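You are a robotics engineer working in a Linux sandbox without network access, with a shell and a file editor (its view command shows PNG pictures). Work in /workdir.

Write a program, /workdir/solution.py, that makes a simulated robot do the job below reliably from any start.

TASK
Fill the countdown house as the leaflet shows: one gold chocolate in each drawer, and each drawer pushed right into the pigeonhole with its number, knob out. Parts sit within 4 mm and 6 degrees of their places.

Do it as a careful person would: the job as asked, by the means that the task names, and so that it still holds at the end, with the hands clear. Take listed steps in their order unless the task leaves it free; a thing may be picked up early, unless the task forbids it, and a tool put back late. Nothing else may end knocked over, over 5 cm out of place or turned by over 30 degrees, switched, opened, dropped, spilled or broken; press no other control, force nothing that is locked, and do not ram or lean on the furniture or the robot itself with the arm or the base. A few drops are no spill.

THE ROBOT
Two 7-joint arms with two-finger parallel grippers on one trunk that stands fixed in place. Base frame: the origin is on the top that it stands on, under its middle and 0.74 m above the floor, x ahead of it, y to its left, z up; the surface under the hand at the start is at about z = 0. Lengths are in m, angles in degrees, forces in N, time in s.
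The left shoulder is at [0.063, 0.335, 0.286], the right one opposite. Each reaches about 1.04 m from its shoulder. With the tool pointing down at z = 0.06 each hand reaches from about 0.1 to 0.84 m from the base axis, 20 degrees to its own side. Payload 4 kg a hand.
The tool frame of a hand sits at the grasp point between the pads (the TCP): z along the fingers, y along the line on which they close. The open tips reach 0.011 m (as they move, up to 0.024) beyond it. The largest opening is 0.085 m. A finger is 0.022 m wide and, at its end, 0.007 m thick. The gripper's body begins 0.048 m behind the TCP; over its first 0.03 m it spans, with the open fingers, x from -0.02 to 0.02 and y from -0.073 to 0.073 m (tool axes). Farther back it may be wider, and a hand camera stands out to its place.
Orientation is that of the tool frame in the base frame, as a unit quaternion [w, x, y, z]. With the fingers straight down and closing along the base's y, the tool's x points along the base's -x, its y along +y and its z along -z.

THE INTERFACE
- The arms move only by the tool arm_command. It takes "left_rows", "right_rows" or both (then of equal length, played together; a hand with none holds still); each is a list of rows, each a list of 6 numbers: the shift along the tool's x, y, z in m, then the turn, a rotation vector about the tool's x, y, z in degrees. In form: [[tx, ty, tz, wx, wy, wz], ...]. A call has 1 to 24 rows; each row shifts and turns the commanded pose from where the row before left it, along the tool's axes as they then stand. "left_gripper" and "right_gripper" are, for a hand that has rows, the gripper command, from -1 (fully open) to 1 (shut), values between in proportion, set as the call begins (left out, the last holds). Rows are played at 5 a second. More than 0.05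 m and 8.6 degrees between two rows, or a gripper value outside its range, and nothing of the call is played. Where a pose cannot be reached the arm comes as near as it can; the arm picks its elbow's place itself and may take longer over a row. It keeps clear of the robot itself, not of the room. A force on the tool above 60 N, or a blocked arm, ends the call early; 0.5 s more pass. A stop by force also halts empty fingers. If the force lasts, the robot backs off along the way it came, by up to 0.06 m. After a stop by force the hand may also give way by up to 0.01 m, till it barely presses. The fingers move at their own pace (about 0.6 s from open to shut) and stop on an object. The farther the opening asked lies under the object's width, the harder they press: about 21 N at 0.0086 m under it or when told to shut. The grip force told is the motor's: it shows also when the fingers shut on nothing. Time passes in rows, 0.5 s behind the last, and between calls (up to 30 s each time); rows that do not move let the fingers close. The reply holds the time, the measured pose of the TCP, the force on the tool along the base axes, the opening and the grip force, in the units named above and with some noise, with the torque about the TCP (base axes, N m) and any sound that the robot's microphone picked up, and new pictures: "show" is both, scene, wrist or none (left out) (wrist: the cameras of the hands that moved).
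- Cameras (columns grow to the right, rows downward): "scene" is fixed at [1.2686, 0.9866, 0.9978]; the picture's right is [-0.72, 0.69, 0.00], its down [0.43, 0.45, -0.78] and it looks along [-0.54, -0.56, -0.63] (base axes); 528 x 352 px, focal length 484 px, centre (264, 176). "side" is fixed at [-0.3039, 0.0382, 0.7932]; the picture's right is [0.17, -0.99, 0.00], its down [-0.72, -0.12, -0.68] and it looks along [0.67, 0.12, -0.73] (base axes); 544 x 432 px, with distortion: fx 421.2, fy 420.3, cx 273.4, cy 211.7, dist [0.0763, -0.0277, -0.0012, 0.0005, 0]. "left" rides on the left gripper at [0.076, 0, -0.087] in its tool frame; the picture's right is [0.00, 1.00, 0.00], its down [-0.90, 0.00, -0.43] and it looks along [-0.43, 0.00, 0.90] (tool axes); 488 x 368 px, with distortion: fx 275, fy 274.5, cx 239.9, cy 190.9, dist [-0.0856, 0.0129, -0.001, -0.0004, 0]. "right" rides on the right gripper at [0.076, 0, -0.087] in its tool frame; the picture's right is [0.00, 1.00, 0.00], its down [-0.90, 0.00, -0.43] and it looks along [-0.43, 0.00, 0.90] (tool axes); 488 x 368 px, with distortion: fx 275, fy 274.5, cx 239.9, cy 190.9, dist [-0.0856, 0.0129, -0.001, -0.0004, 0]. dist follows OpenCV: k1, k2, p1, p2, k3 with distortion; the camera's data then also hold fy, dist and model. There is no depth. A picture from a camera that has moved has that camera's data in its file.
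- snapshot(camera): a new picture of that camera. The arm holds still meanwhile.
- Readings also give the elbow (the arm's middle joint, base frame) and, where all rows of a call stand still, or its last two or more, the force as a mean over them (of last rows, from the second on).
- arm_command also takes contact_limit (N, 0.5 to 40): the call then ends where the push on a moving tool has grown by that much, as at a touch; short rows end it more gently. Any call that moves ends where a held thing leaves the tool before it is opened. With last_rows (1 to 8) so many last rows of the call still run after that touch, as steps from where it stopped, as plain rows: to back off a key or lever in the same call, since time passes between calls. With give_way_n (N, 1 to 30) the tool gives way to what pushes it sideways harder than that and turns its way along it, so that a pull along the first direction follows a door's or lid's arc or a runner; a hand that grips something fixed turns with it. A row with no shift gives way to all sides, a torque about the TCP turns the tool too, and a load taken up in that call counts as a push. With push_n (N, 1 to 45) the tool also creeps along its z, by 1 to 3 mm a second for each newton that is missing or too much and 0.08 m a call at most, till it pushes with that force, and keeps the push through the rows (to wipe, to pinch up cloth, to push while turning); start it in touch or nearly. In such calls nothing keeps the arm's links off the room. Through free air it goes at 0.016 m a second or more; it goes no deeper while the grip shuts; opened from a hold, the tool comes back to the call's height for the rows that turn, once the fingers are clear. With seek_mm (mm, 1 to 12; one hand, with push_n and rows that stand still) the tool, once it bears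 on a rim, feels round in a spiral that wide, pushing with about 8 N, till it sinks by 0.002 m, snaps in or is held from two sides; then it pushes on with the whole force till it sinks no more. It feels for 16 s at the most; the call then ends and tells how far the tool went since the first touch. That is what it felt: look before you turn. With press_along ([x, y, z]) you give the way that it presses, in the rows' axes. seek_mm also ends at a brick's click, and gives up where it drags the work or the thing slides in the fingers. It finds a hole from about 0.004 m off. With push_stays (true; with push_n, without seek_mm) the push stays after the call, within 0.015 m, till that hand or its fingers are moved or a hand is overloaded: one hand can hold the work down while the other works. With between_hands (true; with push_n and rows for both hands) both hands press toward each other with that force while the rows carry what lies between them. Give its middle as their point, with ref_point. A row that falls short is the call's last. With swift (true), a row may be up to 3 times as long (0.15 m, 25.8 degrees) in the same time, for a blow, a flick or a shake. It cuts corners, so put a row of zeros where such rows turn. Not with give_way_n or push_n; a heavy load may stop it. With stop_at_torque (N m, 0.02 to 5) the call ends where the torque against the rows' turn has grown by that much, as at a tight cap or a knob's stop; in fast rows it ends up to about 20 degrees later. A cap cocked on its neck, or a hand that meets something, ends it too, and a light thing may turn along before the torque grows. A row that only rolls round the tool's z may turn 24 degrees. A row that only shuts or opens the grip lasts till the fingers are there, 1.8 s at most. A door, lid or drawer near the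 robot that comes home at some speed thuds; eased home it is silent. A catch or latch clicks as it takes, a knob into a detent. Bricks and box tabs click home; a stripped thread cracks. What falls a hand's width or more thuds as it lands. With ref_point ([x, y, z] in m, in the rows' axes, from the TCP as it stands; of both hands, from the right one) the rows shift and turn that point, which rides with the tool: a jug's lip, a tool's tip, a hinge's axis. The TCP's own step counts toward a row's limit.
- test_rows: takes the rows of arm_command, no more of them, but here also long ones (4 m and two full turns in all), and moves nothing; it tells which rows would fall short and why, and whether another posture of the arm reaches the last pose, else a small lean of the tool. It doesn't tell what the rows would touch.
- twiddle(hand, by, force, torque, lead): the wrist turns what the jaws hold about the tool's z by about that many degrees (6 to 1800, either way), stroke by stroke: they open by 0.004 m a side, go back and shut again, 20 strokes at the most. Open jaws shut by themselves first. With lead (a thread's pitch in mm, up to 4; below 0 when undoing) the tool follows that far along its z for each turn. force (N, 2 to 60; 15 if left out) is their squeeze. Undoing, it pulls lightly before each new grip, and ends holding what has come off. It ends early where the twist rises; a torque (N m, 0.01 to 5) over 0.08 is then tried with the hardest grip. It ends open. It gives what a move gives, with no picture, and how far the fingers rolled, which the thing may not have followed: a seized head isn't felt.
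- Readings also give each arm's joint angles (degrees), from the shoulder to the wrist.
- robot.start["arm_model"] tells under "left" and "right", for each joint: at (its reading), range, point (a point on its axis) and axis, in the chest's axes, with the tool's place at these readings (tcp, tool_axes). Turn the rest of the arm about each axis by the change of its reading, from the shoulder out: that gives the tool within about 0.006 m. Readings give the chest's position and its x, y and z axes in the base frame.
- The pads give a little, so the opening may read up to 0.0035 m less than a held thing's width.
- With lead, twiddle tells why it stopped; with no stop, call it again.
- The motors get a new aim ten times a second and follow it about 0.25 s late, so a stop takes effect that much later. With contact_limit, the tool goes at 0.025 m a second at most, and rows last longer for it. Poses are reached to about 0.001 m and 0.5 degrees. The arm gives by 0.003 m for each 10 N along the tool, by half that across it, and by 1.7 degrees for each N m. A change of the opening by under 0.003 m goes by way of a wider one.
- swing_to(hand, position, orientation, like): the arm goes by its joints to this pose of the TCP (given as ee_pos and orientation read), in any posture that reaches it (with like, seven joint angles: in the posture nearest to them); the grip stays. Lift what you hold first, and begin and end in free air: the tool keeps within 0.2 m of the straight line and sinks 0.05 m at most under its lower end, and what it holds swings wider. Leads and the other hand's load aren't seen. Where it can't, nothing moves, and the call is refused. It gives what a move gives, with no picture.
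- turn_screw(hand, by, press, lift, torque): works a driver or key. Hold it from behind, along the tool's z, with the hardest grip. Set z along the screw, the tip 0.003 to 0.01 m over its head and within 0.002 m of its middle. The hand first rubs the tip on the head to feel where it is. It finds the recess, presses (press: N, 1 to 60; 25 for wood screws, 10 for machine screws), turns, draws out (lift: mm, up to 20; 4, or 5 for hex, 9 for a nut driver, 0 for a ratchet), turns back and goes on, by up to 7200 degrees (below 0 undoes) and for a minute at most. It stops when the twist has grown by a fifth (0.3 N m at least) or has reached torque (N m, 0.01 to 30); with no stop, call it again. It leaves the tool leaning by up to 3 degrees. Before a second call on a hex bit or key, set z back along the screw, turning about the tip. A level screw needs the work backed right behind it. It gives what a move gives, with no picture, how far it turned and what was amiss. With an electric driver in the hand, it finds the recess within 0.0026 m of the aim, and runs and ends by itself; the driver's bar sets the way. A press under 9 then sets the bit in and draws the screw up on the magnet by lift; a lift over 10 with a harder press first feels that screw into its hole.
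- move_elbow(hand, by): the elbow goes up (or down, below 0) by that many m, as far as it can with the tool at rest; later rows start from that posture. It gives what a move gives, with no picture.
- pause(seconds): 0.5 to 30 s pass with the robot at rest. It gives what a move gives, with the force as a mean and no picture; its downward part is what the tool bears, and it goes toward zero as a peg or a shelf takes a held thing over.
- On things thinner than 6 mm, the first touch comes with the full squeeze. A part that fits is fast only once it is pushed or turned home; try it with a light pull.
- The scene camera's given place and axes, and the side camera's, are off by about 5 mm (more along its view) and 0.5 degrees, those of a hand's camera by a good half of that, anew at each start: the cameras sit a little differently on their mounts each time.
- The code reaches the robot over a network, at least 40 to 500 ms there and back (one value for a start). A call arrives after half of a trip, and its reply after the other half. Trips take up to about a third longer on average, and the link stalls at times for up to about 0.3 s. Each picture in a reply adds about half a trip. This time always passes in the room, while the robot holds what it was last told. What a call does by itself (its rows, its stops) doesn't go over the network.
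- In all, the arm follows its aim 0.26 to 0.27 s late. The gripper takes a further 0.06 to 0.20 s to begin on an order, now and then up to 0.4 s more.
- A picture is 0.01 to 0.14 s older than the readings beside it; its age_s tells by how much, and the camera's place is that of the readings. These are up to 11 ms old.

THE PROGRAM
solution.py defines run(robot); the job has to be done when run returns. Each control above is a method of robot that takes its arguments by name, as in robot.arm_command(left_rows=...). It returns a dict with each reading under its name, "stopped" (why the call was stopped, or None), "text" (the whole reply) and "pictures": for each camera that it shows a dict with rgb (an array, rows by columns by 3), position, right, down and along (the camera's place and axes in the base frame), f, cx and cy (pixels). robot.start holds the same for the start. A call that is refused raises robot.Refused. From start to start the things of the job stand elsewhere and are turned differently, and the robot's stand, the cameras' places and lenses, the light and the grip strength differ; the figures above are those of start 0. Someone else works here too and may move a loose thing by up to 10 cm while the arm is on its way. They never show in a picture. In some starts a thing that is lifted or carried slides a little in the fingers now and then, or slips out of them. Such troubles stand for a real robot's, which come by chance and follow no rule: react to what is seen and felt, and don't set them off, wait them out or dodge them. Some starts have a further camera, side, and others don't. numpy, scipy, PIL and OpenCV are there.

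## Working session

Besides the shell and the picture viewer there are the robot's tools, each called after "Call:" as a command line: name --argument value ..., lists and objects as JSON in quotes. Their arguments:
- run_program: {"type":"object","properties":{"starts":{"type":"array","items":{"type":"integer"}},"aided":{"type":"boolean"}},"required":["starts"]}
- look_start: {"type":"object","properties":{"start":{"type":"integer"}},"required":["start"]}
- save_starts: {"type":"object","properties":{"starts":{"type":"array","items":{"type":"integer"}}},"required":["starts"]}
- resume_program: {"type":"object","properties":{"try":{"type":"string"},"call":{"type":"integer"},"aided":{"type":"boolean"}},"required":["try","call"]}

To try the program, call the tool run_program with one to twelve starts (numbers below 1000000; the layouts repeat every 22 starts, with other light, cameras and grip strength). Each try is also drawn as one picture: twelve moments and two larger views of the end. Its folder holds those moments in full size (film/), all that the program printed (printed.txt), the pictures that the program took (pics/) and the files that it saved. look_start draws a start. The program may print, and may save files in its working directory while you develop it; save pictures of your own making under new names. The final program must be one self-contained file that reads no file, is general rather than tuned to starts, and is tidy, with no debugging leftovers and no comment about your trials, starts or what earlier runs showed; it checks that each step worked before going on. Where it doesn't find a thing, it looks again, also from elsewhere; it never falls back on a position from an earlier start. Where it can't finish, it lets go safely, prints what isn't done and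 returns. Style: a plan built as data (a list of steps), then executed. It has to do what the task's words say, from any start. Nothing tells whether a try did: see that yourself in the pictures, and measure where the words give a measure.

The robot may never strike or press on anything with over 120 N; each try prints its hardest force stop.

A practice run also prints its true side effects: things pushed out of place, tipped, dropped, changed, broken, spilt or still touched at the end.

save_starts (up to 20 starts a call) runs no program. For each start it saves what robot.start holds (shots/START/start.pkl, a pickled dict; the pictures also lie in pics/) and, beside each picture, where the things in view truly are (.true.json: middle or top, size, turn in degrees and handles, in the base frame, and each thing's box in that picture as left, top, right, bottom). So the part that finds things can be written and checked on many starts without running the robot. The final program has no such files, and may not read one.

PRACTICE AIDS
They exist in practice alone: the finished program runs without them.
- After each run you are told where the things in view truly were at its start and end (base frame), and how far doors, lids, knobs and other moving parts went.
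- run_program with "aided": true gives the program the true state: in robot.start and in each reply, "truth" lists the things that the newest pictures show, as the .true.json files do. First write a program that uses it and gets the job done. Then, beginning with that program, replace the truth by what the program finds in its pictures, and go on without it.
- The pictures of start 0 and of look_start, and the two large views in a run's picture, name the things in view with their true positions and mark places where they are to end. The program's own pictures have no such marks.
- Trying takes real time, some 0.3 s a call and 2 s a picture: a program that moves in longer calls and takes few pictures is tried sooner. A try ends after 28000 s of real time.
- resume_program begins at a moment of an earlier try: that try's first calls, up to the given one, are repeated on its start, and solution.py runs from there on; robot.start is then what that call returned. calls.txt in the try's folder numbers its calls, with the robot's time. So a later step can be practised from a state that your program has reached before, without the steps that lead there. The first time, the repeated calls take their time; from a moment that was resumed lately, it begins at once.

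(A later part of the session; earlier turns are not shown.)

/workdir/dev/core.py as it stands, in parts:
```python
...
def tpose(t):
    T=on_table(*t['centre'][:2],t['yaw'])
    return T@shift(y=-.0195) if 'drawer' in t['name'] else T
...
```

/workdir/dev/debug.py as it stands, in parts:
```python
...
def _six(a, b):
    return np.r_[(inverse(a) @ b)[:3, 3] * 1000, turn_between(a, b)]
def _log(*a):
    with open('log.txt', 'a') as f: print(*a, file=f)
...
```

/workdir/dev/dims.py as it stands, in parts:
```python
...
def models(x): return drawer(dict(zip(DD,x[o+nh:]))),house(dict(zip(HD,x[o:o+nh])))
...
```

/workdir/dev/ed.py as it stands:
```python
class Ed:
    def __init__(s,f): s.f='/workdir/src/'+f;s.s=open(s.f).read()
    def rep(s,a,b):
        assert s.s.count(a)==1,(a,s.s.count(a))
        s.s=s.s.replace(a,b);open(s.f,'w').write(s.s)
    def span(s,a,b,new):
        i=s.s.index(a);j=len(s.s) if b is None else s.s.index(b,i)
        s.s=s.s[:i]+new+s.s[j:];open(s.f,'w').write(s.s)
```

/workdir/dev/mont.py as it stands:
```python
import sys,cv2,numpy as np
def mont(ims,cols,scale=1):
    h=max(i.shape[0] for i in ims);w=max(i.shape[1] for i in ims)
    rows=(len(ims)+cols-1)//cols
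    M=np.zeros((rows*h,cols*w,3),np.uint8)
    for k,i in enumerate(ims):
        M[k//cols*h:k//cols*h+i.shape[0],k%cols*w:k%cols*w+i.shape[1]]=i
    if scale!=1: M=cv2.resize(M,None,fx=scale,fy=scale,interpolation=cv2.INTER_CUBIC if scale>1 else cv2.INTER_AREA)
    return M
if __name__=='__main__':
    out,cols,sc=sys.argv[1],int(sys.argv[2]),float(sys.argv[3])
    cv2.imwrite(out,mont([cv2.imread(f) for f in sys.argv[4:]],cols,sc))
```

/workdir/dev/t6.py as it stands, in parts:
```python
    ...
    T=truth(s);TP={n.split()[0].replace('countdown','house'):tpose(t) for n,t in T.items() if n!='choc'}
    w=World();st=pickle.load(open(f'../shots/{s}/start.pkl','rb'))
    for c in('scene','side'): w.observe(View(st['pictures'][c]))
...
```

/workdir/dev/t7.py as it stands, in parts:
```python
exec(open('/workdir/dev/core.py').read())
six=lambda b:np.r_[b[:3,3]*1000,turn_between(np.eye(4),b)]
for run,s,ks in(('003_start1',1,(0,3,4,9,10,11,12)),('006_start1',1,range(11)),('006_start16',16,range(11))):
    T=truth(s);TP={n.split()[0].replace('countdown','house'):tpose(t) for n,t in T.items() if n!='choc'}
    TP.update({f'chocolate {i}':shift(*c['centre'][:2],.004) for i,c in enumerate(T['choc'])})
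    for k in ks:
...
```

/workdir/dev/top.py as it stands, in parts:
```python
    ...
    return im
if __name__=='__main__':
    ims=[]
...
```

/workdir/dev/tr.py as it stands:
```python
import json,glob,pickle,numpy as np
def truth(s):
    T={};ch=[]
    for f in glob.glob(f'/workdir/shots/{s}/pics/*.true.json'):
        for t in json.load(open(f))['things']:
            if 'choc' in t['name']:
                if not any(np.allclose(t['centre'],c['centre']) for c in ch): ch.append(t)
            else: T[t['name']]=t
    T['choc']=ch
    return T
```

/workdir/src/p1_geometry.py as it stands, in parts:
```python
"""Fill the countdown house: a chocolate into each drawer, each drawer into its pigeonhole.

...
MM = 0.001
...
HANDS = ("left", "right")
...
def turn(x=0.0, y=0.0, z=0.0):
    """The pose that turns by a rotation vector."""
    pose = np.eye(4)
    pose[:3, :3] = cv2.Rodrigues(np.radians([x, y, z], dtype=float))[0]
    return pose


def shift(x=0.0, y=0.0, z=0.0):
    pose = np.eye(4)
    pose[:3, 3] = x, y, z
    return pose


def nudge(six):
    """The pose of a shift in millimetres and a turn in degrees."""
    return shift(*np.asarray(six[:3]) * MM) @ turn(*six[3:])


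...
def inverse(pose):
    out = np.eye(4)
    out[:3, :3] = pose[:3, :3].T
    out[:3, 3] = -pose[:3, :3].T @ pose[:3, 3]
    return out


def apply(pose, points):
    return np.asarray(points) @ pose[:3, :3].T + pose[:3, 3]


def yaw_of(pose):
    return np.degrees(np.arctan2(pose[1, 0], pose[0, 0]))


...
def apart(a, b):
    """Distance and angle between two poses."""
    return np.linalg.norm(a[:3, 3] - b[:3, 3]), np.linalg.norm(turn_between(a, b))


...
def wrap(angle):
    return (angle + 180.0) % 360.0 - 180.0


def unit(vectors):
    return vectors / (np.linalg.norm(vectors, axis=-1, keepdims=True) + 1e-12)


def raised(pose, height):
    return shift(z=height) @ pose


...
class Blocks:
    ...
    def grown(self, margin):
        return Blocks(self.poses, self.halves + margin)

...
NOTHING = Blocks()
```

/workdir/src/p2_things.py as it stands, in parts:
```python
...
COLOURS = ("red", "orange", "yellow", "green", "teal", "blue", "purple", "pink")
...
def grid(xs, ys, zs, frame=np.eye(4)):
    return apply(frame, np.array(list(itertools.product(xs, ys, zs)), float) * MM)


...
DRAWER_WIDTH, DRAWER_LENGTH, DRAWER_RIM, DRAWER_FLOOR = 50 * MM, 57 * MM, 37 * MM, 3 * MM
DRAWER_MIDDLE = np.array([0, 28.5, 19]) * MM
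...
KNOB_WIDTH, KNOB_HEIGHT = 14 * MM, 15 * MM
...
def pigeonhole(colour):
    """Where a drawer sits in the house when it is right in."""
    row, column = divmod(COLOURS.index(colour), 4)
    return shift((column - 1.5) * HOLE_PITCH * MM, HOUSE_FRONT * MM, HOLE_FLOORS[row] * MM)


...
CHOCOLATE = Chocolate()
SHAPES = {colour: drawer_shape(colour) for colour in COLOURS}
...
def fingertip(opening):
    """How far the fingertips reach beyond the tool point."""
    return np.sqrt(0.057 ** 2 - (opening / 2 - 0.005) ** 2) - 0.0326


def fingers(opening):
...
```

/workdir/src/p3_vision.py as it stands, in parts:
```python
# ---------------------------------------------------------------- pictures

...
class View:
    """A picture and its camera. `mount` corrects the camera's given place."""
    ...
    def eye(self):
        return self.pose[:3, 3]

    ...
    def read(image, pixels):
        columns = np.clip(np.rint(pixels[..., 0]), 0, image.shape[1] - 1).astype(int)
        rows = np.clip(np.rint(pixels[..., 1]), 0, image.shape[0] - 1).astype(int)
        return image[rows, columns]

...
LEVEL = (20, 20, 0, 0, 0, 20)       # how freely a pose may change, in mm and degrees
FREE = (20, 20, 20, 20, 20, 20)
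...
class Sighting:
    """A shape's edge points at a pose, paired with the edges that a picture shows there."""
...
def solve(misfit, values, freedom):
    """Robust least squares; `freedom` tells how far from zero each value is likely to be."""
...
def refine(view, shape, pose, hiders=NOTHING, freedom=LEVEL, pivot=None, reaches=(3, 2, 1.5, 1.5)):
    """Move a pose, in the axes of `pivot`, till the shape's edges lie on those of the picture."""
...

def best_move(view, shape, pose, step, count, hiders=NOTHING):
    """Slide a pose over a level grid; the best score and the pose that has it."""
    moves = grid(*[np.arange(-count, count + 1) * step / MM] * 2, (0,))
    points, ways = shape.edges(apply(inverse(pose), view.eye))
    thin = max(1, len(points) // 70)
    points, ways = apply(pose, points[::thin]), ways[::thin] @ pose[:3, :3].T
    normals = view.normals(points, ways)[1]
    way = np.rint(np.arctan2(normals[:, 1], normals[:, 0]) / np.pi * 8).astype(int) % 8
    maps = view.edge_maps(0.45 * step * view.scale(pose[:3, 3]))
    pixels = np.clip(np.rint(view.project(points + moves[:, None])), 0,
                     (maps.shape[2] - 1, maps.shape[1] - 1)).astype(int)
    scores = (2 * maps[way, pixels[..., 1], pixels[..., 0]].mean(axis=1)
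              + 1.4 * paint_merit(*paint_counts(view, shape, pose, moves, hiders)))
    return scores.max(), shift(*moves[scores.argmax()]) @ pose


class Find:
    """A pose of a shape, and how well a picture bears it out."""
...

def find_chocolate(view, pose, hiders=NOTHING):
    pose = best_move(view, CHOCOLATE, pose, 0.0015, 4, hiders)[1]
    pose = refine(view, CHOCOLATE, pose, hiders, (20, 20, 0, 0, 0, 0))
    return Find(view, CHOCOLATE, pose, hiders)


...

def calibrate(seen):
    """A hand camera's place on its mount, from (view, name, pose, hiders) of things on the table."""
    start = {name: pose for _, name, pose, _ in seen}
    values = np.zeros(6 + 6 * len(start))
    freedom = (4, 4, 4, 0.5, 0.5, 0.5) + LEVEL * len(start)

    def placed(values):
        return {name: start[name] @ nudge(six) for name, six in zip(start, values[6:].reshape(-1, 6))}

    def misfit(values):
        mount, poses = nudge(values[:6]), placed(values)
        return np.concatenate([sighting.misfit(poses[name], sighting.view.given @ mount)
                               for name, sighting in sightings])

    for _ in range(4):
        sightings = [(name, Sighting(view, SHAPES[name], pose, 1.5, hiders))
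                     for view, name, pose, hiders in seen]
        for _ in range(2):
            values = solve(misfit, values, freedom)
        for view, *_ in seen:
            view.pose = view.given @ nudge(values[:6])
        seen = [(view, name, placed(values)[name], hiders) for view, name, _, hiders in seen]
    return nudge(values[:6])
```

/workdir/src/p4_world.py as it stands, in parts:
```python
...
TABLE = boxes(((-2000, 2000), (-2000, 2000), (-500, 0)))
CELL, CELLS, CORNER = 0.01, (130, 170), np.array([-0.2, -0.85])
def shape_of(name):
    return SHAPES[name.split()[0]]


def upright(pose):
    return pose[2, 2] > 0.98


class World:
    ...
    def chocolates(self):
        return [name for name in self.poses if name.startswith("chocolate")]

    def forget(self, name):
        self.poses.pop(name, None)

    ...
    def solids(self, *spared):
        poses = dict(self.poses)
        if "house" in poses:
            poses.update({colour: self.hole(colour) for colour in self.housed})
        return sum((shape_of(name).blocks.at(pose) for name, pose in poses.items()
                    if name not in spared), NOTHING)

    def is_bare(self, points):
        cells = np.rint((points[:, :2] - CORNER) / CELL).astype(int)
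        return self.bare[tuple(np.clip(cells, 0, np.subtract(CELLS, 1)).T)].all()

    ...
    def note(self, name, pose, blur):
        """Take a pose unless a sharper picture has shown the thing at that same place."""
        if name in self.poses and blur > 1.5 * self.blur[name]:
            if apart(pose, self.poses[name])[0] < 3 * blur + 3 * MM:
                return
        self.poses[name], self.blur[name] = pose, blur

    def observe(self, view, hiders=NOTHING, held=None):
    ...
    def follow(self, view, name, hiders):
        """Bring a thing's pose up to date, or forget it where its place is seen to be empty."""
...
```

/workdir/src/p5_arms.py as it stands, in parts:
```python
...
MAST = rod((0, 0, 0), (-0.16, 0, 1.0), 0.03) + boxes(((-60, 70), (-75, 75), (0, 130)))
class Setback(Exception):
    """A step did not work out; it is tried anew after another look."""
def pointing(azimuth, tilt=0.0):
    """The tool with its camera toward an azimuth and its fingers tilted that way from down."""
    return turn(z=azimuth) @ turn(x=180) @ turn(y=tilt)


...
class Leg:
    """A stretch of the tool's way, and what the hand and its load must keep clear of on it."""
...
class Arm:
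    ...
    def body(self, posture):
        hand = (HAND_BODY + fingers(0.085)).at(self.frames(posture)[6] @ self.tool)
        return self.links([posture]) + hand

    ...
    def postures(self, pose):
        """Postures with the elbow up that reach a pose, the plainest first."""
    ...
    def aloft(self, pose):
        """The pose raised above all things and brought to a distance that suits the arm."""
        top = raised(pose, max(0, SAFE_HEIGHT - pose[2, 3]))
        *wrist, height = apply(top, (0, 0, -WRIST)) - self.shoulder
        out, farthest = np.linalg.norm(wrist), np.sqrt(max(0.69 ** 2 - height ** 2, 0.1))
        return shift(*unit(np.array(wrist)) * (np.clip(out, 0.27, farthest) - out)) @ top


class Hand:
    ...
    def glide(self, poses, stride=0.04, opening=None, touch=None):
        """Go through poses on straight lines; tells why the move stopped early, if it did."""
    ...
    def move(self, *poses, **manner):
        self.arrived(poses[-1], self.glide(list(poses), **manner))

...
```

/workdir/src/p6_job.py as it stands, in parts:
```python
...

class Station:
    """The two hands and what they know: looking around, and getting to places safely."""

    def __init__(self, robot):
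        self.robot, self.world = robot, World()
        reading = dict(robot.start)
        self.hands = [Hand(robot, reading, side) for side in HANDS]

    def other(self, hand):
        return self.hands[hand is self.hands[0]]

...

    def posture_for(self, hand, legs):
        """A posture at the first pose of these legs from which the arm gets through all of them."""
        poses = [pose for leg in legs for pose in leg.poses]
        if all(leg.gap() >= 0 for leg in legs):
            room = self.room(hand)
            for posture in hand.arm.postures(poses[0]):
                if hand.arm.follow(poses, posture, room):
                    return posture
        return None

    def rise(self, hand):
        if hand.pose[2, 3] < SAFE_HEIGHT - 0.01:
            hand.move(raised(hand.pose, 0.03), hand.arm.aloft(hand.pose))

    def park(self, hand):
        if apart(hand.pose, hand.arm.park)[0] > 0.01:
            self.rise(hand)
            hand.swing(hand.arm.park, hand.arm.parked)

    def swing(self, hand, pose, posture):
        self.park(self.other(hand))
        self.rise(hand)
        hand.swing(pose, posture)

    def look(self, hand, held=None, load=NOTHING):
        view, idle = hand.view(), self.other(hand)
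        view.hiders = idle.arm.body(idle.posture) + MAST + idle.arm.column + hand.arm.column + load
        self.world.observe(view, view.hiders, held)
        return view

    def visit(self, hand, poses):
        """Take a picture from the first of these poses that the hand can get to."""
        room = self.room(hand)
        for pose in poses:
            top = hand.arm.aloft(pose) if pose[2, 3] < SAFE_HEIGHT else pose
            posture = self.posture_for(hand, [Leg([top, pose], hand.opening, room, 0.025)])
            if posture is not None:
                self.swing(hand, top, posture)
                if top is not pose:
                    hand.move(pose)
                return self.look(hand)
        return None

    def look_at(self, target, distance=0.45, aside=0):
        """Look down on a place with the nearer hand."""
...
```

```bash
cd /workdir/dev && python3 - <<'E'
from ed import Ed
e=Ed('p3_vision.py')
e.rep('''def best_move(view, shape, pose, step, count, hiders=NOTHING):
    """Slide a pose over a level grid; the best score and the pose that has it."""
    moves = grid(*[np.arange(-count, count + 1) * step / MM] * 2, (0,))
''','''def best_move(view, shape, pose, step, count, hiders=NOTHING, plane=np.eye(4)):
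    """Slide a pose over a grid in the x and y of `plane`; the best score and the pose that has it."""
    moves = grid(*[np.arange(-count, count + 1) * step / MM] * 2, (0,)) @ plane[:3, :3].T
''')
e.rep('''def find_chocolate(view''','''def find_held(view, shape, pose, tool):
    """A thing in the fingers, which may have slid and turned between the pads."""
    pads = tool @ shift(z=0.015) @ turn(x=90)
    freedom = (4, 4, 2, 0, 0, 0) if shape is CHOCOLATE else (4, 4, 2, 2, 2, 6)
    find = Find(view, shape, refine(view, shape, pose, NOTHING, freedom, pads))
    if find.support > 0.88:
        return find
    rough = [best_move(view, shape, pads @ turn(z=angle) @ inverse(pads) @ pose, 0.002, 6,
                       plane=pads) for angle in ((0,) if shape is CHOCOLATE else range(-30, 31, 3))]
    finds = [Find(view, shape, refine(view, shape, pose, NOTHING, freedom, pads))
             for _, pose in sorted(rough, key=lambda tried: -tried[0])[:4]]
    return max([find] + finds, key=lambda find: find.merit)


def find_chocolate(view''')
e.span('def calibrate(',None,'''def calibrate(seen):
    """A hand camera's place on its mount, from (view, name, pose, hiders) of things on the table."""
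    start = {name: pose for _, name, pose, _ in seen}
    views = list(dict.fromkeys(view for view, *_ in seen))
    freedom = (4, 4, 4, 0.4, 0.4, 0.4) + (1, 1, 1, 0.1, 0.1, 0.1) * len(views) + LEVEL * len(start)
    values = np.zeros(len(freedom))

    def placed(values):
        mount, *moves = map(nudge, values.reshape(-1, 6))
        return ({view: view.given @ mount @ move for view, move in zip(views, moves)},
                {name: start[name] @ move for name, move in zip(start, moves[len(views):])})

    def misfit(values):
        cameras, poses = placed(values)
        return np.concatenate([sighting.misfit(poses[name], cameras[sighting.view])
                               for name, sighting in sightings])

    for _ in range(3):
        sightings = [(name, Sighting(view, SHAPES[name], pose, 1.5, hiders))
                     for view, name, pose, hiders in seen]
        values = solve(misfit, solve(misfit, values, freedom), freedom)
        cameras, poses = placed(values)
        for view in views:
            view.pose = cameras[view]
        seen = [(view, name, poses[name], hiders) for view, name, _, hiders in seen]
    return nudge(values[:6])


''')
e=Ed('p6_job.py')
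e.s+='\n\n';e.rep('class Station:','class Station:')
E
cd .. && git init -q 2>/dev/null; mv src/p6_job.py src/p6_station.py
cat > src/p7_job.py <<'E'
# ---------------------------------------------------------------- carrying things

@dataclass
class Grip:
    """A hold on a thing: the tool's pose in the thing's frame, and the opening there."""

    tool: np.ndarray
    width: float
    play: float             # how much wider the fingers come
    squeeze: float          # how much narrower they are told to shut
    cost: float = 0.0

    @classmethod
    def at(cls, tips, attitude, width, *rest):
        return cls(shift(*tips) @ attitude @ shift(z=-fingertip(width)), width, *rest)

    def approach(self, pose):
        """The tool's poses on its way to a thing: to look, close by, and round it."""
        grasp = pose @ self.tool
        hover = grasp @ shift(z=-0.062)
        return [raised(hover, max(0, 0.092 - hover[2, 3])), grasp @ shift(z=-0.028), grasp]


@dataclass
class Carry:
    """How a hand takes a thing to a goal. `ending` leads from a pose for a look to that goal."""

    hand: Hand
    name: str
    grip: Grip
    ending: list
    height: float = 0.0
    posture: np.ndarray = None

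    def way(self, start):
        lead = self.ending[0]
        return [raised(start, self.height), raised(lead, max(0, self.height - lead[2, 3])), lead]


CARRY_HEIGHTS = (0.02, 0.056, 0.1, 0.16, 0.28)
CHOCOLATE_PLACE = shift(*DRAWER_MIDDLE[:2], DRAWER_FLOOR)


def knob_grips():
    for tilt in (55, 47):
        tips = (0, -0.001 - 0.011 * np.cos(np.radians(tilt)), KNOB_HEIGHT - MM)
        yield Grip.at(tips, pointing(90, tilt), KNOB_WIDTH, 0.02, 0.014)


def drawer_grips():
    """Holds from above: across the drawer, along it, or on one of its walls."""
    holds = [((0, y, 20), 90, DRAWER_WIDTH, abs(y - 28) / 10) for y in (28, 18, 39)]
    holds += [((0, 28.5, 26), 0, DRAWER_LENGTH, 1.5), ((0, 55.5, 25), 0, 0.003, 5)]
    holds += [((x, 28.5, 25), 90, 0.003, 4) for x in (-23.5, 23.5)]
    for (tips, azimuth, width, cost), flip, tilt in itertools.product(
            holds, (0, 180), (0, 18, -18, 33, -33)):
        yield Grip.at(np.multiply(tips, MM), pointing(azimuth + flip, tilt), width, 0.011, 0.009,
                      cost + abs(tilt) / 15)


def chocolate_grip(azimuth, tilt):
    return Grip.at((0, 0, 0.006), pointing(azimuth, tilt), 2 * CHOCOLATE.RADIUS, 0.016, 0.006)


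def in_hole(hole, out, up):
    return hole @ shift(0, -out * MM, up * MM)


class Planner(Station):
    """Chooses hands, holds and ways, by trying them out on the models."""

    def rehearse(self, carry, start=None, extra=NOTHING):
        """The carry with a height and a posture that do for all of it, or None."""
        hand, grip, blocks = carry.hand, carry.grip, shape_of(carry.name).blocks
        start = self.world.poses[carry.name] if start is None else start
        room, load = self.room(hand, carry.name) + extra, blocks.at(inverse(grip.tool))
        approach, retreat = grip.approach(start), grip.approach(carry.ending[-1])[::-1]
        taking = [Leg([hand.arm.aloft(approach[0]), approach[0]], grip.width + grip.play, room, 0.008),
                  Leg(approach, grip.width + grip.play, room)]
        leaving = [Leg([pose @ grip.tool for pose in carry.ending], grip.width, room, MM),
                   Leg(retreat + [hand.arm.aloft(retreat[-1])], grip.width + 0.004, room, MM)]
        if min(leg.gap() for leg in taking + leaving) < 0:
            return None
        for height in CARRY_HEIGHTS:
            way = [pose @ grip.tool for pose in replace(carry, height=height).way(start)]
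            moving = [Leg([approach[-1], way[0]], grip.width, room, -0.5 * MM, load),
                      Leg(way, grip.width, room, 0.007, load)]
            if min(leg.gap() for leg in moving) >= 0:
                posture = self.posture_through(hand, taking + moving + leaving, room)
                if posture is not None:
                    return replace(carry, height=height, posture=posture)
                break
        return None

    def first(self, carries, start=None, extra=NOTHING):
        return next(filter(None, (self.rehearse(carry, start, extra) for carry in carries)), None)

    def hands_for(self, pose):
        return sorted(self.hands, key=lambda hand: np.linalg.norm(hand.arm.shoulder - pose[:3, 3]))

    def plan_slide(self, colour, start):
        hole = self.world.hole(colour)
        ending = [in_hole(hole, 70, 3.5), in_hole(hole, 0, 1.5)]
        return self.first((Carry(hand, colour, grip, ending) for grip in knob_grips()
                           for hand in self.hands_for(in_hole(hole, 350, 0))), start)

    def release(self, drawer, grip, yaw):
        """The way that takes a held chocolate as deep into a drawer as the fingers can go."""
        place = shift(*apply(drawer @ CHOCOLATE_PLACE, (0, 0, 0))) @ turn(z=yaw)
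        walls = SHAPES["red"].blocks.at(drawer)
        height = next(height for height in np.arange(0.004, 0.06, MM) if fingers(
            grip.width + 0.004).at(raised(place, height) @ grip.tool).gap(walls) > 1.2 * MM)
        back = -unit((place @ grip.tool)[:3, 0] * (1, 1, 0)) * 0.04
        above = raised(place, 0.053)
        return [shift(*back) @ above, above, raised(place, height)]

    def plan_fill(self, colour, drawer):
        world, carries = self.world, []
        for name, tilt, spin, side in itertools.product(
                world.chocolates(), (0, 14, -14, 26, -26), (0, 40, -40, 80, -80, 120, -120), (0, 180)):
            cost = abs(tilt) / 4 + abs(spin) / 40 + 8 * apart(world.poses[name], drawer)[0]
            carries.append((cost, name, yaw_of(drawer) + side - spin, tilt, spin))
        extra = SHAPES[colour].blocks.at(drawer)
        spot = world.poses.pop(colour)
        try:
            for _, name, azimuth, tilt, spin in sorted(carries):
                grip = chocolate_grip(azimuth, tilt)
                for hand in self.hands_for(world.poses[name]):
                    if next(hand.arm.postures(world.poses[name] @ grip.tool), None) is not None:
                        carry = Carry(hand, name, grip, self.release(drawer, grip, spin))
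                        if carry := self.rehearse(carry, extra=extra):
                            return carry
        finally:
            world.poses[colour] = spot
        return None

    def suits(self, colour, pose):
        """Whether a drawer that stands so can be filled and slid in from there."""
        return (upright(pose) and apart(pose, self.world.hole(colour))[0] < 0.3
                and self.plan_slide(colour, pose)
                and (colour in self.world.filled or self.plan_fill(colour, pose)))

    def spots(self, colour):
        """Bare places in front of the house, the handiest for a drawer first."""
        house, hole = self.world.poses["house"], pigeonhole(colour)
        places = grid(range(-300, 301, 30), range(-170, -380, -20), (0,))
        others = self.world.solids(colour)
        for place in sorted(places, key=lambda place: np.linalg.norm(place[:2] - (hole[0, 3], -0.2))):
            pose = house @ shift(*place)
            if (self.world.is_bare(grid(range(-45, 46, 10), range(-70, 76, 10), (0,), pose))
                    and SHAPES[colour].blocks.at(pose).gap(others) > 0.025):
                yield pose

    def plan_fetch(self, colour, goal):
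        start, others = self.world.poses[colour], self.world.solids(colour)

        def cost(grip):
            gap = Leg(grip.approach(start)[1:], grip.width + grip.play, others).gap()
            return grip.cost + max(0, 0.005 - gap) / MM

        def ending(grip):
            above = raised(goal, 0.03)
            back = -unit((goal @ grip.tool)[:3, 0] * (1, 1, 0)) * 0.05
            return [shift(*back) @ raised(goal, 0.056), above, goal]

        return self.first(Carry(hand, colour, grip, ending(grip))
                          for grip in sorted(drawer_grips(), key=cost)
                          for hand in self.hands_for(start))


# ---------------------------------------------------------------- the steps

SEARCH_PLACES = [(0.35, 0.0), (0.6, -0.25), (0.6, 0.2), (0.2, 0.2), (0.35, -0.4), (0.4, 0.4)]


class Job(Planner):
    """Each step is a method that acts and checks, or raises Setback."""

    def __init__(self, robot):
        super().__init__(robot)
        self.staged, self.surveyed = {}, False

    def look_round(self):
        for camera in self.robot.start["pictures"]:
            if camera not in HANDS:
                self.world.observe(View(self.robot.snapshot(camera=camera)["pictures"][camera]),
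                                   self.robot_blocks())

    def seek(self, what, found):
        """Look from one place after another till `found` says so."""
        for aside, place in itertools.product((0, 60), SEARCH_PLACES):
            if found():
                return
            self.look_at(np.r_[place, 0], aside=aside)
        if not found():
            raise Setback(f"{what} can't be found")

    def locate(self, name):
        poses, blur = self.world.poses, self.world.blur
        if name in poses and blur[name] > 3 * MM:
            self.look_at(poses[name][:3, 3])
        self.seek(name, lambda: name in poses)

    def survey(self):
        world = self.world
        for hand in self.hands:
            self.park(hand)
        self.look_round()
        self.seek("the house or the leaflet", lambda: {"house", "leaflet"} <= set(world.poses))
        for hand in self.hands[::-1]:
            if hand.mount is None:
                self.calibrate(hand)
        for name in COLOURS:
            self.locate(name)
        self.surveyed = True

    def take(self, carry):
        """Go to a thing, look, grip and lift it."""
        hand, name, grip, world = carry.hand, carry.name, carry.grip, self.world
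        opening = grip.width + grip.play
        self.swing(hand, hand.arm.aloft(grip.approach(world.poses[name])[0]), carry.posture)
        for _ in range(3):
            last = world.poses[name]
            hand.move(grip.approach(last)[0], opening=opening)
            self.look(hand)
            distance, angle = apart(last, world.poses.get(name, TABLE.poses[0]))
            if distance > 0.02 or angle > 10:
                raise Setback(f"{name} is no longer where it was")
            if distance < 0.004:
                break
        start = world.poses[name]
        _, near, grasp = grip.approach(start)
        if Leg([hand.pose, near, grasp], opening, self.room(hand, name), 0.5 * MM).gap() < 0:
            raise Setback(f"the fingers have no room at {name}")
        hand.trail = [hand.pose, near]
        hand.move(near, grasp, touch=4)
        hand.grip(grip.width - grip.squeeze)
        if not -0.004 < hand.opening - grip.width < 0.003:
            raise Setback(f"the grip on {name} failed")
        world.forget(name)
        hand.move(carry.way(start)[0] @ grip.tool, stride=0.02)
        return start

    def held(self, carry, tool):
        """Look at the thing in the hand; the tool's pose in its frame, and the view."""
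        hand, shape = carry.hand, shape_of(carry.name)
        expected = hand.pose @ inverse(tool)
        view = self.look(hand, carry.name, shape.blocks.at(expected).grown(0.004))
        find = find_held(view, shape, expected, hand.pose)
        if not find.holds(0.6, 0.25):
            raise Setback(f"{carry.name} isn't seen in the fingers")
        return inverse(find.pose) @ hand.pose, view

    def convey(self, carry):
        """Take a thing to the pose for the look at its goal; the hold on it and the view there."""
        start = self.take(carry)
        carry.hand.move(*[pose @ carry.grip.tool for pose in carry.way(start)[1:]], stride=0.025)
        return self.held(carry, carry.grip.tool)

    def leave(self, carry, opening):
        """Let go, draw back and look."""
        hand = carry.hand
        hand.grip(opening)
        hand.move(*carry.grip.approach(hand.pose @ inverse(carry.grip.tool))[1::-1], stride=0.02)
        return self.look(hand)

    def bring(self, colour):
        """See that a drawer stands upright before the house, with room to work at it."""
        world = self.world
        self.locate(colour)
        if not self.suits(colour, world.poses[colour]):
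            goals = itertools.islice((pose for pose in self.spots(colour) if self.suits(colour, pose)), 4)
            carry = next(filter(None, (self.plan_fetch(colour, goal) for goal in goals)), None)
            if carry is None:
                raise Setback(f"there is no way to fetch the {colour} drawer")
            tool, _ = self.convey(carry)
            carry.hand.move(carry.ending[1] @ tool, raised(carry.ending[2], 0.006) @ tool, stride=0.02)
            carry.hand.glide([raised(carry.ending[2], -0.001) @ tool], 0.002, touch=2)
            world.note(colour, carry.ending[2], 2 * MM)
            self.leave(carry, carry.grip.width + 0.008)
            if colour not in world.poses or not self.suits(colour, world.poses[colour]):
                raise Setback(f"the {colour} drawer doesn't stand as it should")
        self.staged[colour] = world.poses[colour]

    def fill(self, colour):
        world = self.world
        self.seek("a chocolate", world.chocolates)
        carry = self.plan_fill(colour, world.poses[colour])
        if carry is None:
            raise Setback(f"no chocolate can be brought to the {colour} drawer")
        drawer = world.poses[colour]
        tool, view = self.convey(carry)
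        ending = [world.poses[colour] @ inverse(drawer) @ pose for pose in carry.ending]
        carry.hand.move(ending[1] @ tool)
        carry.hand.glide([ending[2] @ tool], 0.004, touch=2)
        view = self.leave(carry, carry.grip.width + 0.004)
        world.filled[colour] = CHOCOLATE_PLACE

    def slide_in(self, colour):
        world = self.world
        carry = self.plan_slide(colour, world.poses[colour])
        if carry is None:
            raise Setback(f"the {colour} drawer can't be taken to its pigeonhole")
        hand = carry.hand
        tool, view = self.convey(carry)
        for _ in range(3):
            house = refine(view, SHAPES["house"], world.poses["house"], view.hiders, FREE)
            hole = house @ pigeonhole(colour)
            distance, angle = apart(hand.pose, in_hole(hole, 64, 3.5) @ tool)
            if distance < 0.0012 and angle < 0.6:
                break
            hand.move(in_hole(hole, 64, 3.5) @ tool)
            tool, view = self.held(carry, tool)
        hand.move(in_hole(hole, 50, 3.5) @ tool, stride=0.003, touch=3)
        hand.move(in_hole(hole, 20, 3) @ tool, in_hole(hole, 8, 1.5) @ tool, stride=0.005, touch=3)
        hand.glide([in_hole(hole, -10, 1.5) @ tool], 0.0015, touch=3)
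        _log('depth', _six(hole, hand.pose @ inverse(tool)))
        world.housed.add(colour)
        self.leave(carry, KNOB_WIDTH + 0.012)
E
cd dev && python3 - <<'E'
from ed import Ed
e=Ed('p6_station.py')
e.span('    def posture_for','    def rise','''    def posture_through(self, hand, legs, room):
        """A posture at the first pose of these legs from which the arm gets through all of them."""
        poses = [pose for leg in legs for pose in leg.poses]
        return next((posture for posture in hand.arm.postures(poses[0])
                     if hand.arm.follow(poses, posture, room)), None)

    def robot_blocks(self, *spared):
        return sum((hand.arm.column + (NOTHING if hand in spared else hand.arm.body(hand.posture))
                    for hand in self.hands), MAST)

''')
e.rep('''        view, idle = hand.view(), self.other(hand)
        view.hiders = idle.arm.body(idle.posture) + MAST + idle.arm.column + hand.arm.column + load
''','''        view = hand.view()
        view.hiders = self.robot_blocks(hand) + load
''')
e.rep('''            posture = self.posture_for(hand, [Leg([top, pose], hand.opening, room, 0.025)])
''','''            leg = Leg([top, pose], hand.opening, room, 0.025)
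            posture = self.posture_through(hand, [leg], room) if leg.gap() >= 0 else None
''')
E
cat > t8.py <<'E'
exec(open('/workdir/dev/core.py').read())
class R: pass
def setup(s):
    r=R();r.start=pickle.load(open(f'../shots/{s}/start.pkl','rb'));j=Job(r);w=j.world;T=truth(s)
    v=View(r.start['pictures']['scene']);w.observe(v);off=shift(*(tpose(T['red little drawer'])-w.poses['red'])[:3,3]);w.poses['leaflet']=off@w.poses['leaflet']
    ch=[off@w.poses.pop(n) for n in w.chocolates()]
    if len(ch)<8:
        C=np.array([t['centre'] for t in T['choc']]);print('   chocs',len(ch),len(C));ch=[shift(*c[:2],.004) for c in list(C)+[C[6]+C[3]-C[2]]]
    for n,t in T.items():
        if n!='choc': w.note(n.split()[0].replace('countdown','house'),tpose(t),0)
    for i,P in enumerate(ch): w.note(f'chocolate {i}',P,0)
    cells=np.argwhere(np.ones(CELLS));P=np.c_[cells*CELL+CORNER,np.zeros(len(cells))];C=np.array([c[:3,3] for c in ch])
    ty=min((90,135,180),key=lambda a:abs(wrap(a-yaw_of(w.poses['leaflet']))));n=turn(z=ty)[:3,1]
    D=np.array([w.poses[c][:3,3] for c in COLOURS])
    w.bare.flat[:]=(np.linalg.norm(P[:,None]-C,axis=2).min(1)>.055)&(P@n>(D@n).min()-.07)&(np.linalg.norm(P[:,None]-D,axis=2).min(1)>.0)
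    return j
if __name__=='__main__':
  for s in map(int,sys.argv[1:]):
    j=setup(s);w=j.world;out=f'{s}:'
    for c in COLOURS:
        t=time.process_time();out+=' | '
        if not j.suits(c,w.poses[c]):
            goals = itertools.islice((pose for pose in j.spots(c) if j.suits(c, pose)), 4)
            k = next(filter(None, (j.plan_fetch(c, goal) for goal in goals)), None)
            if k is None: out+='NOFETCH';w.forget(c);continue
            w.poses[c]=k.ending[-1];out+='F%s%.0f/%.0f/%.0f '%(k.hand.side[0],k.grip.width*1000,k.grip.cost,k.height*100)
        k=j.plan_fill(c,w.poses[c]);w.forget(k.name);out+='C%s%.0f/%.0f '%(k.hand.side[0],np.degrees(np.arccos(-k.grip.tool[2,2])),k.height*100)
        k=j.plan_slide(c,w.poses[c]);w.forget(c);w.housed.add(c);out+='S%s%.0f %.0fs'%(k.hand.side[0],np.degrees(np.arccos(-k.grip.tool[2,2])),time.process_time()-t)
    print(out,flush=True)
E
export OMP_NUM_THREADS=1; (timeout 500 python3 t8.py 1 0 13 2 3 4 5 6 7 8 9 > o1.txt 2>&1 & timeout 500 python3 t8.py 11 16 10 12 14 15 17 18 19 20 21 > o2.txt 2>&1; wait; cat o1.txt o2.txt)
```

```text
   chocs 0 7
1: | Fr50/0/6 Cl0/6 Sl55 0s | Fr50/0/6 Cl0/2 Sl55 0s | Cr0/2 Sl55 0s | Fr50/0/6 Cr0/2 Sl55 0s | Cr0/2 Sl55 0s | Fr50/0/2 Cr0/2 Sl55 0s | Fr50/0/2 Cr0/2 Sl55 0s | Fr50/0/2 Cr0/2 Sl55 0s
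   chocs 1 7
0: | Fl50/0/6 Cr14/2 Sl55 15s | Fl50/0/6 Cr14/10 Sl55 13s | Fl50/0/2 Cr14/6 Sl55 13s | NOFETCH | Fl50/1/2 Cr0/2 Sl55 95s | Fl50/1/2 Cr14/10 Sl55 42s | Fl50/0/2 Cr14/2 Sl55 11s | NOFETCH
   chocs 7 7
13: | NOFETCH | NOFETCH | NOFETCH | NOFETCH | NOFETCH | NOFETCH | NOFETCH | NOFETCH
   chocs 0 7
2: | Fr50/0/6 Cl0/6 Sl47 0s | Fr50/0/2 Cl0/6 Sl47 0s | Fr50/0/2 Cr0/6 Sl47 0s | Fr50/0/6 Cr0/2 Sl55 0s | Cr0/2 Sl55 0s | Fr57/2/2 Cr0/2 Sl47 1s | Fr50/0/2 Cr0/2 Sl47 0s | Fr50/0/2 Cr0/2 Sl55 0s
   chocs 4 7
3: | NOFETCH | NOFETCH | NOFETCH | NOFETCH | Fl50/0/2 Cl0/6 Sl55 0s | Fr50/0/2 Cl0/6 Sl55 0s | Fr50/0/2 Cl0/6 Sl55 0s | Fr50/0/2 Cl0/6 Sl55 0s
   chocs 0 7
4: | NOFETCH | Fr50/0/2 Cr0/6 Sl55 1s | NOFETCH | NOFETCH | Cl0/2 Sl47 0s | Fr50/0/2 Cl0/6 Sl55 0s | Fr50/0/2 Cl0/6 Sl55 0s | Fr50/0/2 Cl0/6 Sl55 0s
   chocs 5 7
5: | NOFETCH | NOFETCH | Cr0/16 Sl47 1s | NOFETCH | Cl0/6 Sl55 0s | Fr50/0/2 Cl0/6 Sl55 0s | Fr50/0/2 Cl0/6 Sl55 0s | NOFETCH
   chocs 0 7
6: | Fr50/1/28 Cr0/6 Sl55 1s | Fr50/0/6 Cr0/6 Sl55 0s | Fr50/1/10 Cr0/6 Sl55 0s | Fr50/0/6 Cr0/6 Sl55 0s | Fr50/0/2 Cr0/2 Sl55 0s | Fr50/0/2 Cr0/2 Sl55 0s | Fr50/0/2 Cr0/2 Sl55 1s | Fr50/0/6 Cr14/2 Sl55 1s
   chocs 0 7
7: | Fr57/2/28 Cl0/2 Sl47 1s | Fr57/2/6 Cl0/6 Sl47 1s | Fl50/1/2 Cr0/2 Sl47 1s | Fr50/0/6 Cr0/2 Sl47 1s | Fl50/1/2 Cr0/2 Sl47 9s | Fr57/2/2 Cr0/2 Sl47 6s | Fr57/2/2 Cr0/2 Sl47 2s | Fr50/0/2 Cr0/2 Sl47 1s
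   chocs 5 7
8: | Fr50/0/6 Cl0/6 Sl55 0s | Fr57/2/6 Cl0/2 Sl55 0s | Fr50/0/2 Cr0/6 Sl55 0s | Fr50/0/6 Cr0/2 Sl55 0s | Fl50/1/2 Cr0/2 Sl55 9s | Fr50/0/6 Cr0/2 Sl55 0s | Fr50/0/2 Cr0/2 Sl55 0s | Fr50/0/2 Cr0/2 Sl55 0s
   chocs 0 7
9: | Fr50/0/6 Cl0/2 Sl47 0s | Fr50/0/2 Cl0/6 Sl47 0s | Cl0/6 Sl55 0s | Fr50/0/6 Cl0/6 Sl55 0s | Cr0/2 Sl47 0s | Fr50/0/6 Cr0/6 Sl55 0s | Fr50/0/2 Cr0/2 Sl55 0s | Fr50/0/2 Cr0/2 Sl55 0s
   chocs 0 7
11: | NOFETCH | NOFETCH | NOFETCH | NOFETCH | NOFETCH | NOFETCH | NOFETCH | NOFETCH
Traceback (most recent call last):
  File "/workdir/dev/t8.py", line 19, in <module>
    j=setup(s);w=j.world;out=f'{s}:'
  File "/workdir/dev/t8.py", line 5, in setup
    v=View(r.start['pictures']['scene']);w.observe(v);off=shift(*(tpose(T['red little drawer'])-w.poses['red'])[:3,3]);w.poses['leaflet']=off@w.poses['leaflet']
                                                                                                ~~~~~~~^^^^^^^
KeyError: 'red'
```

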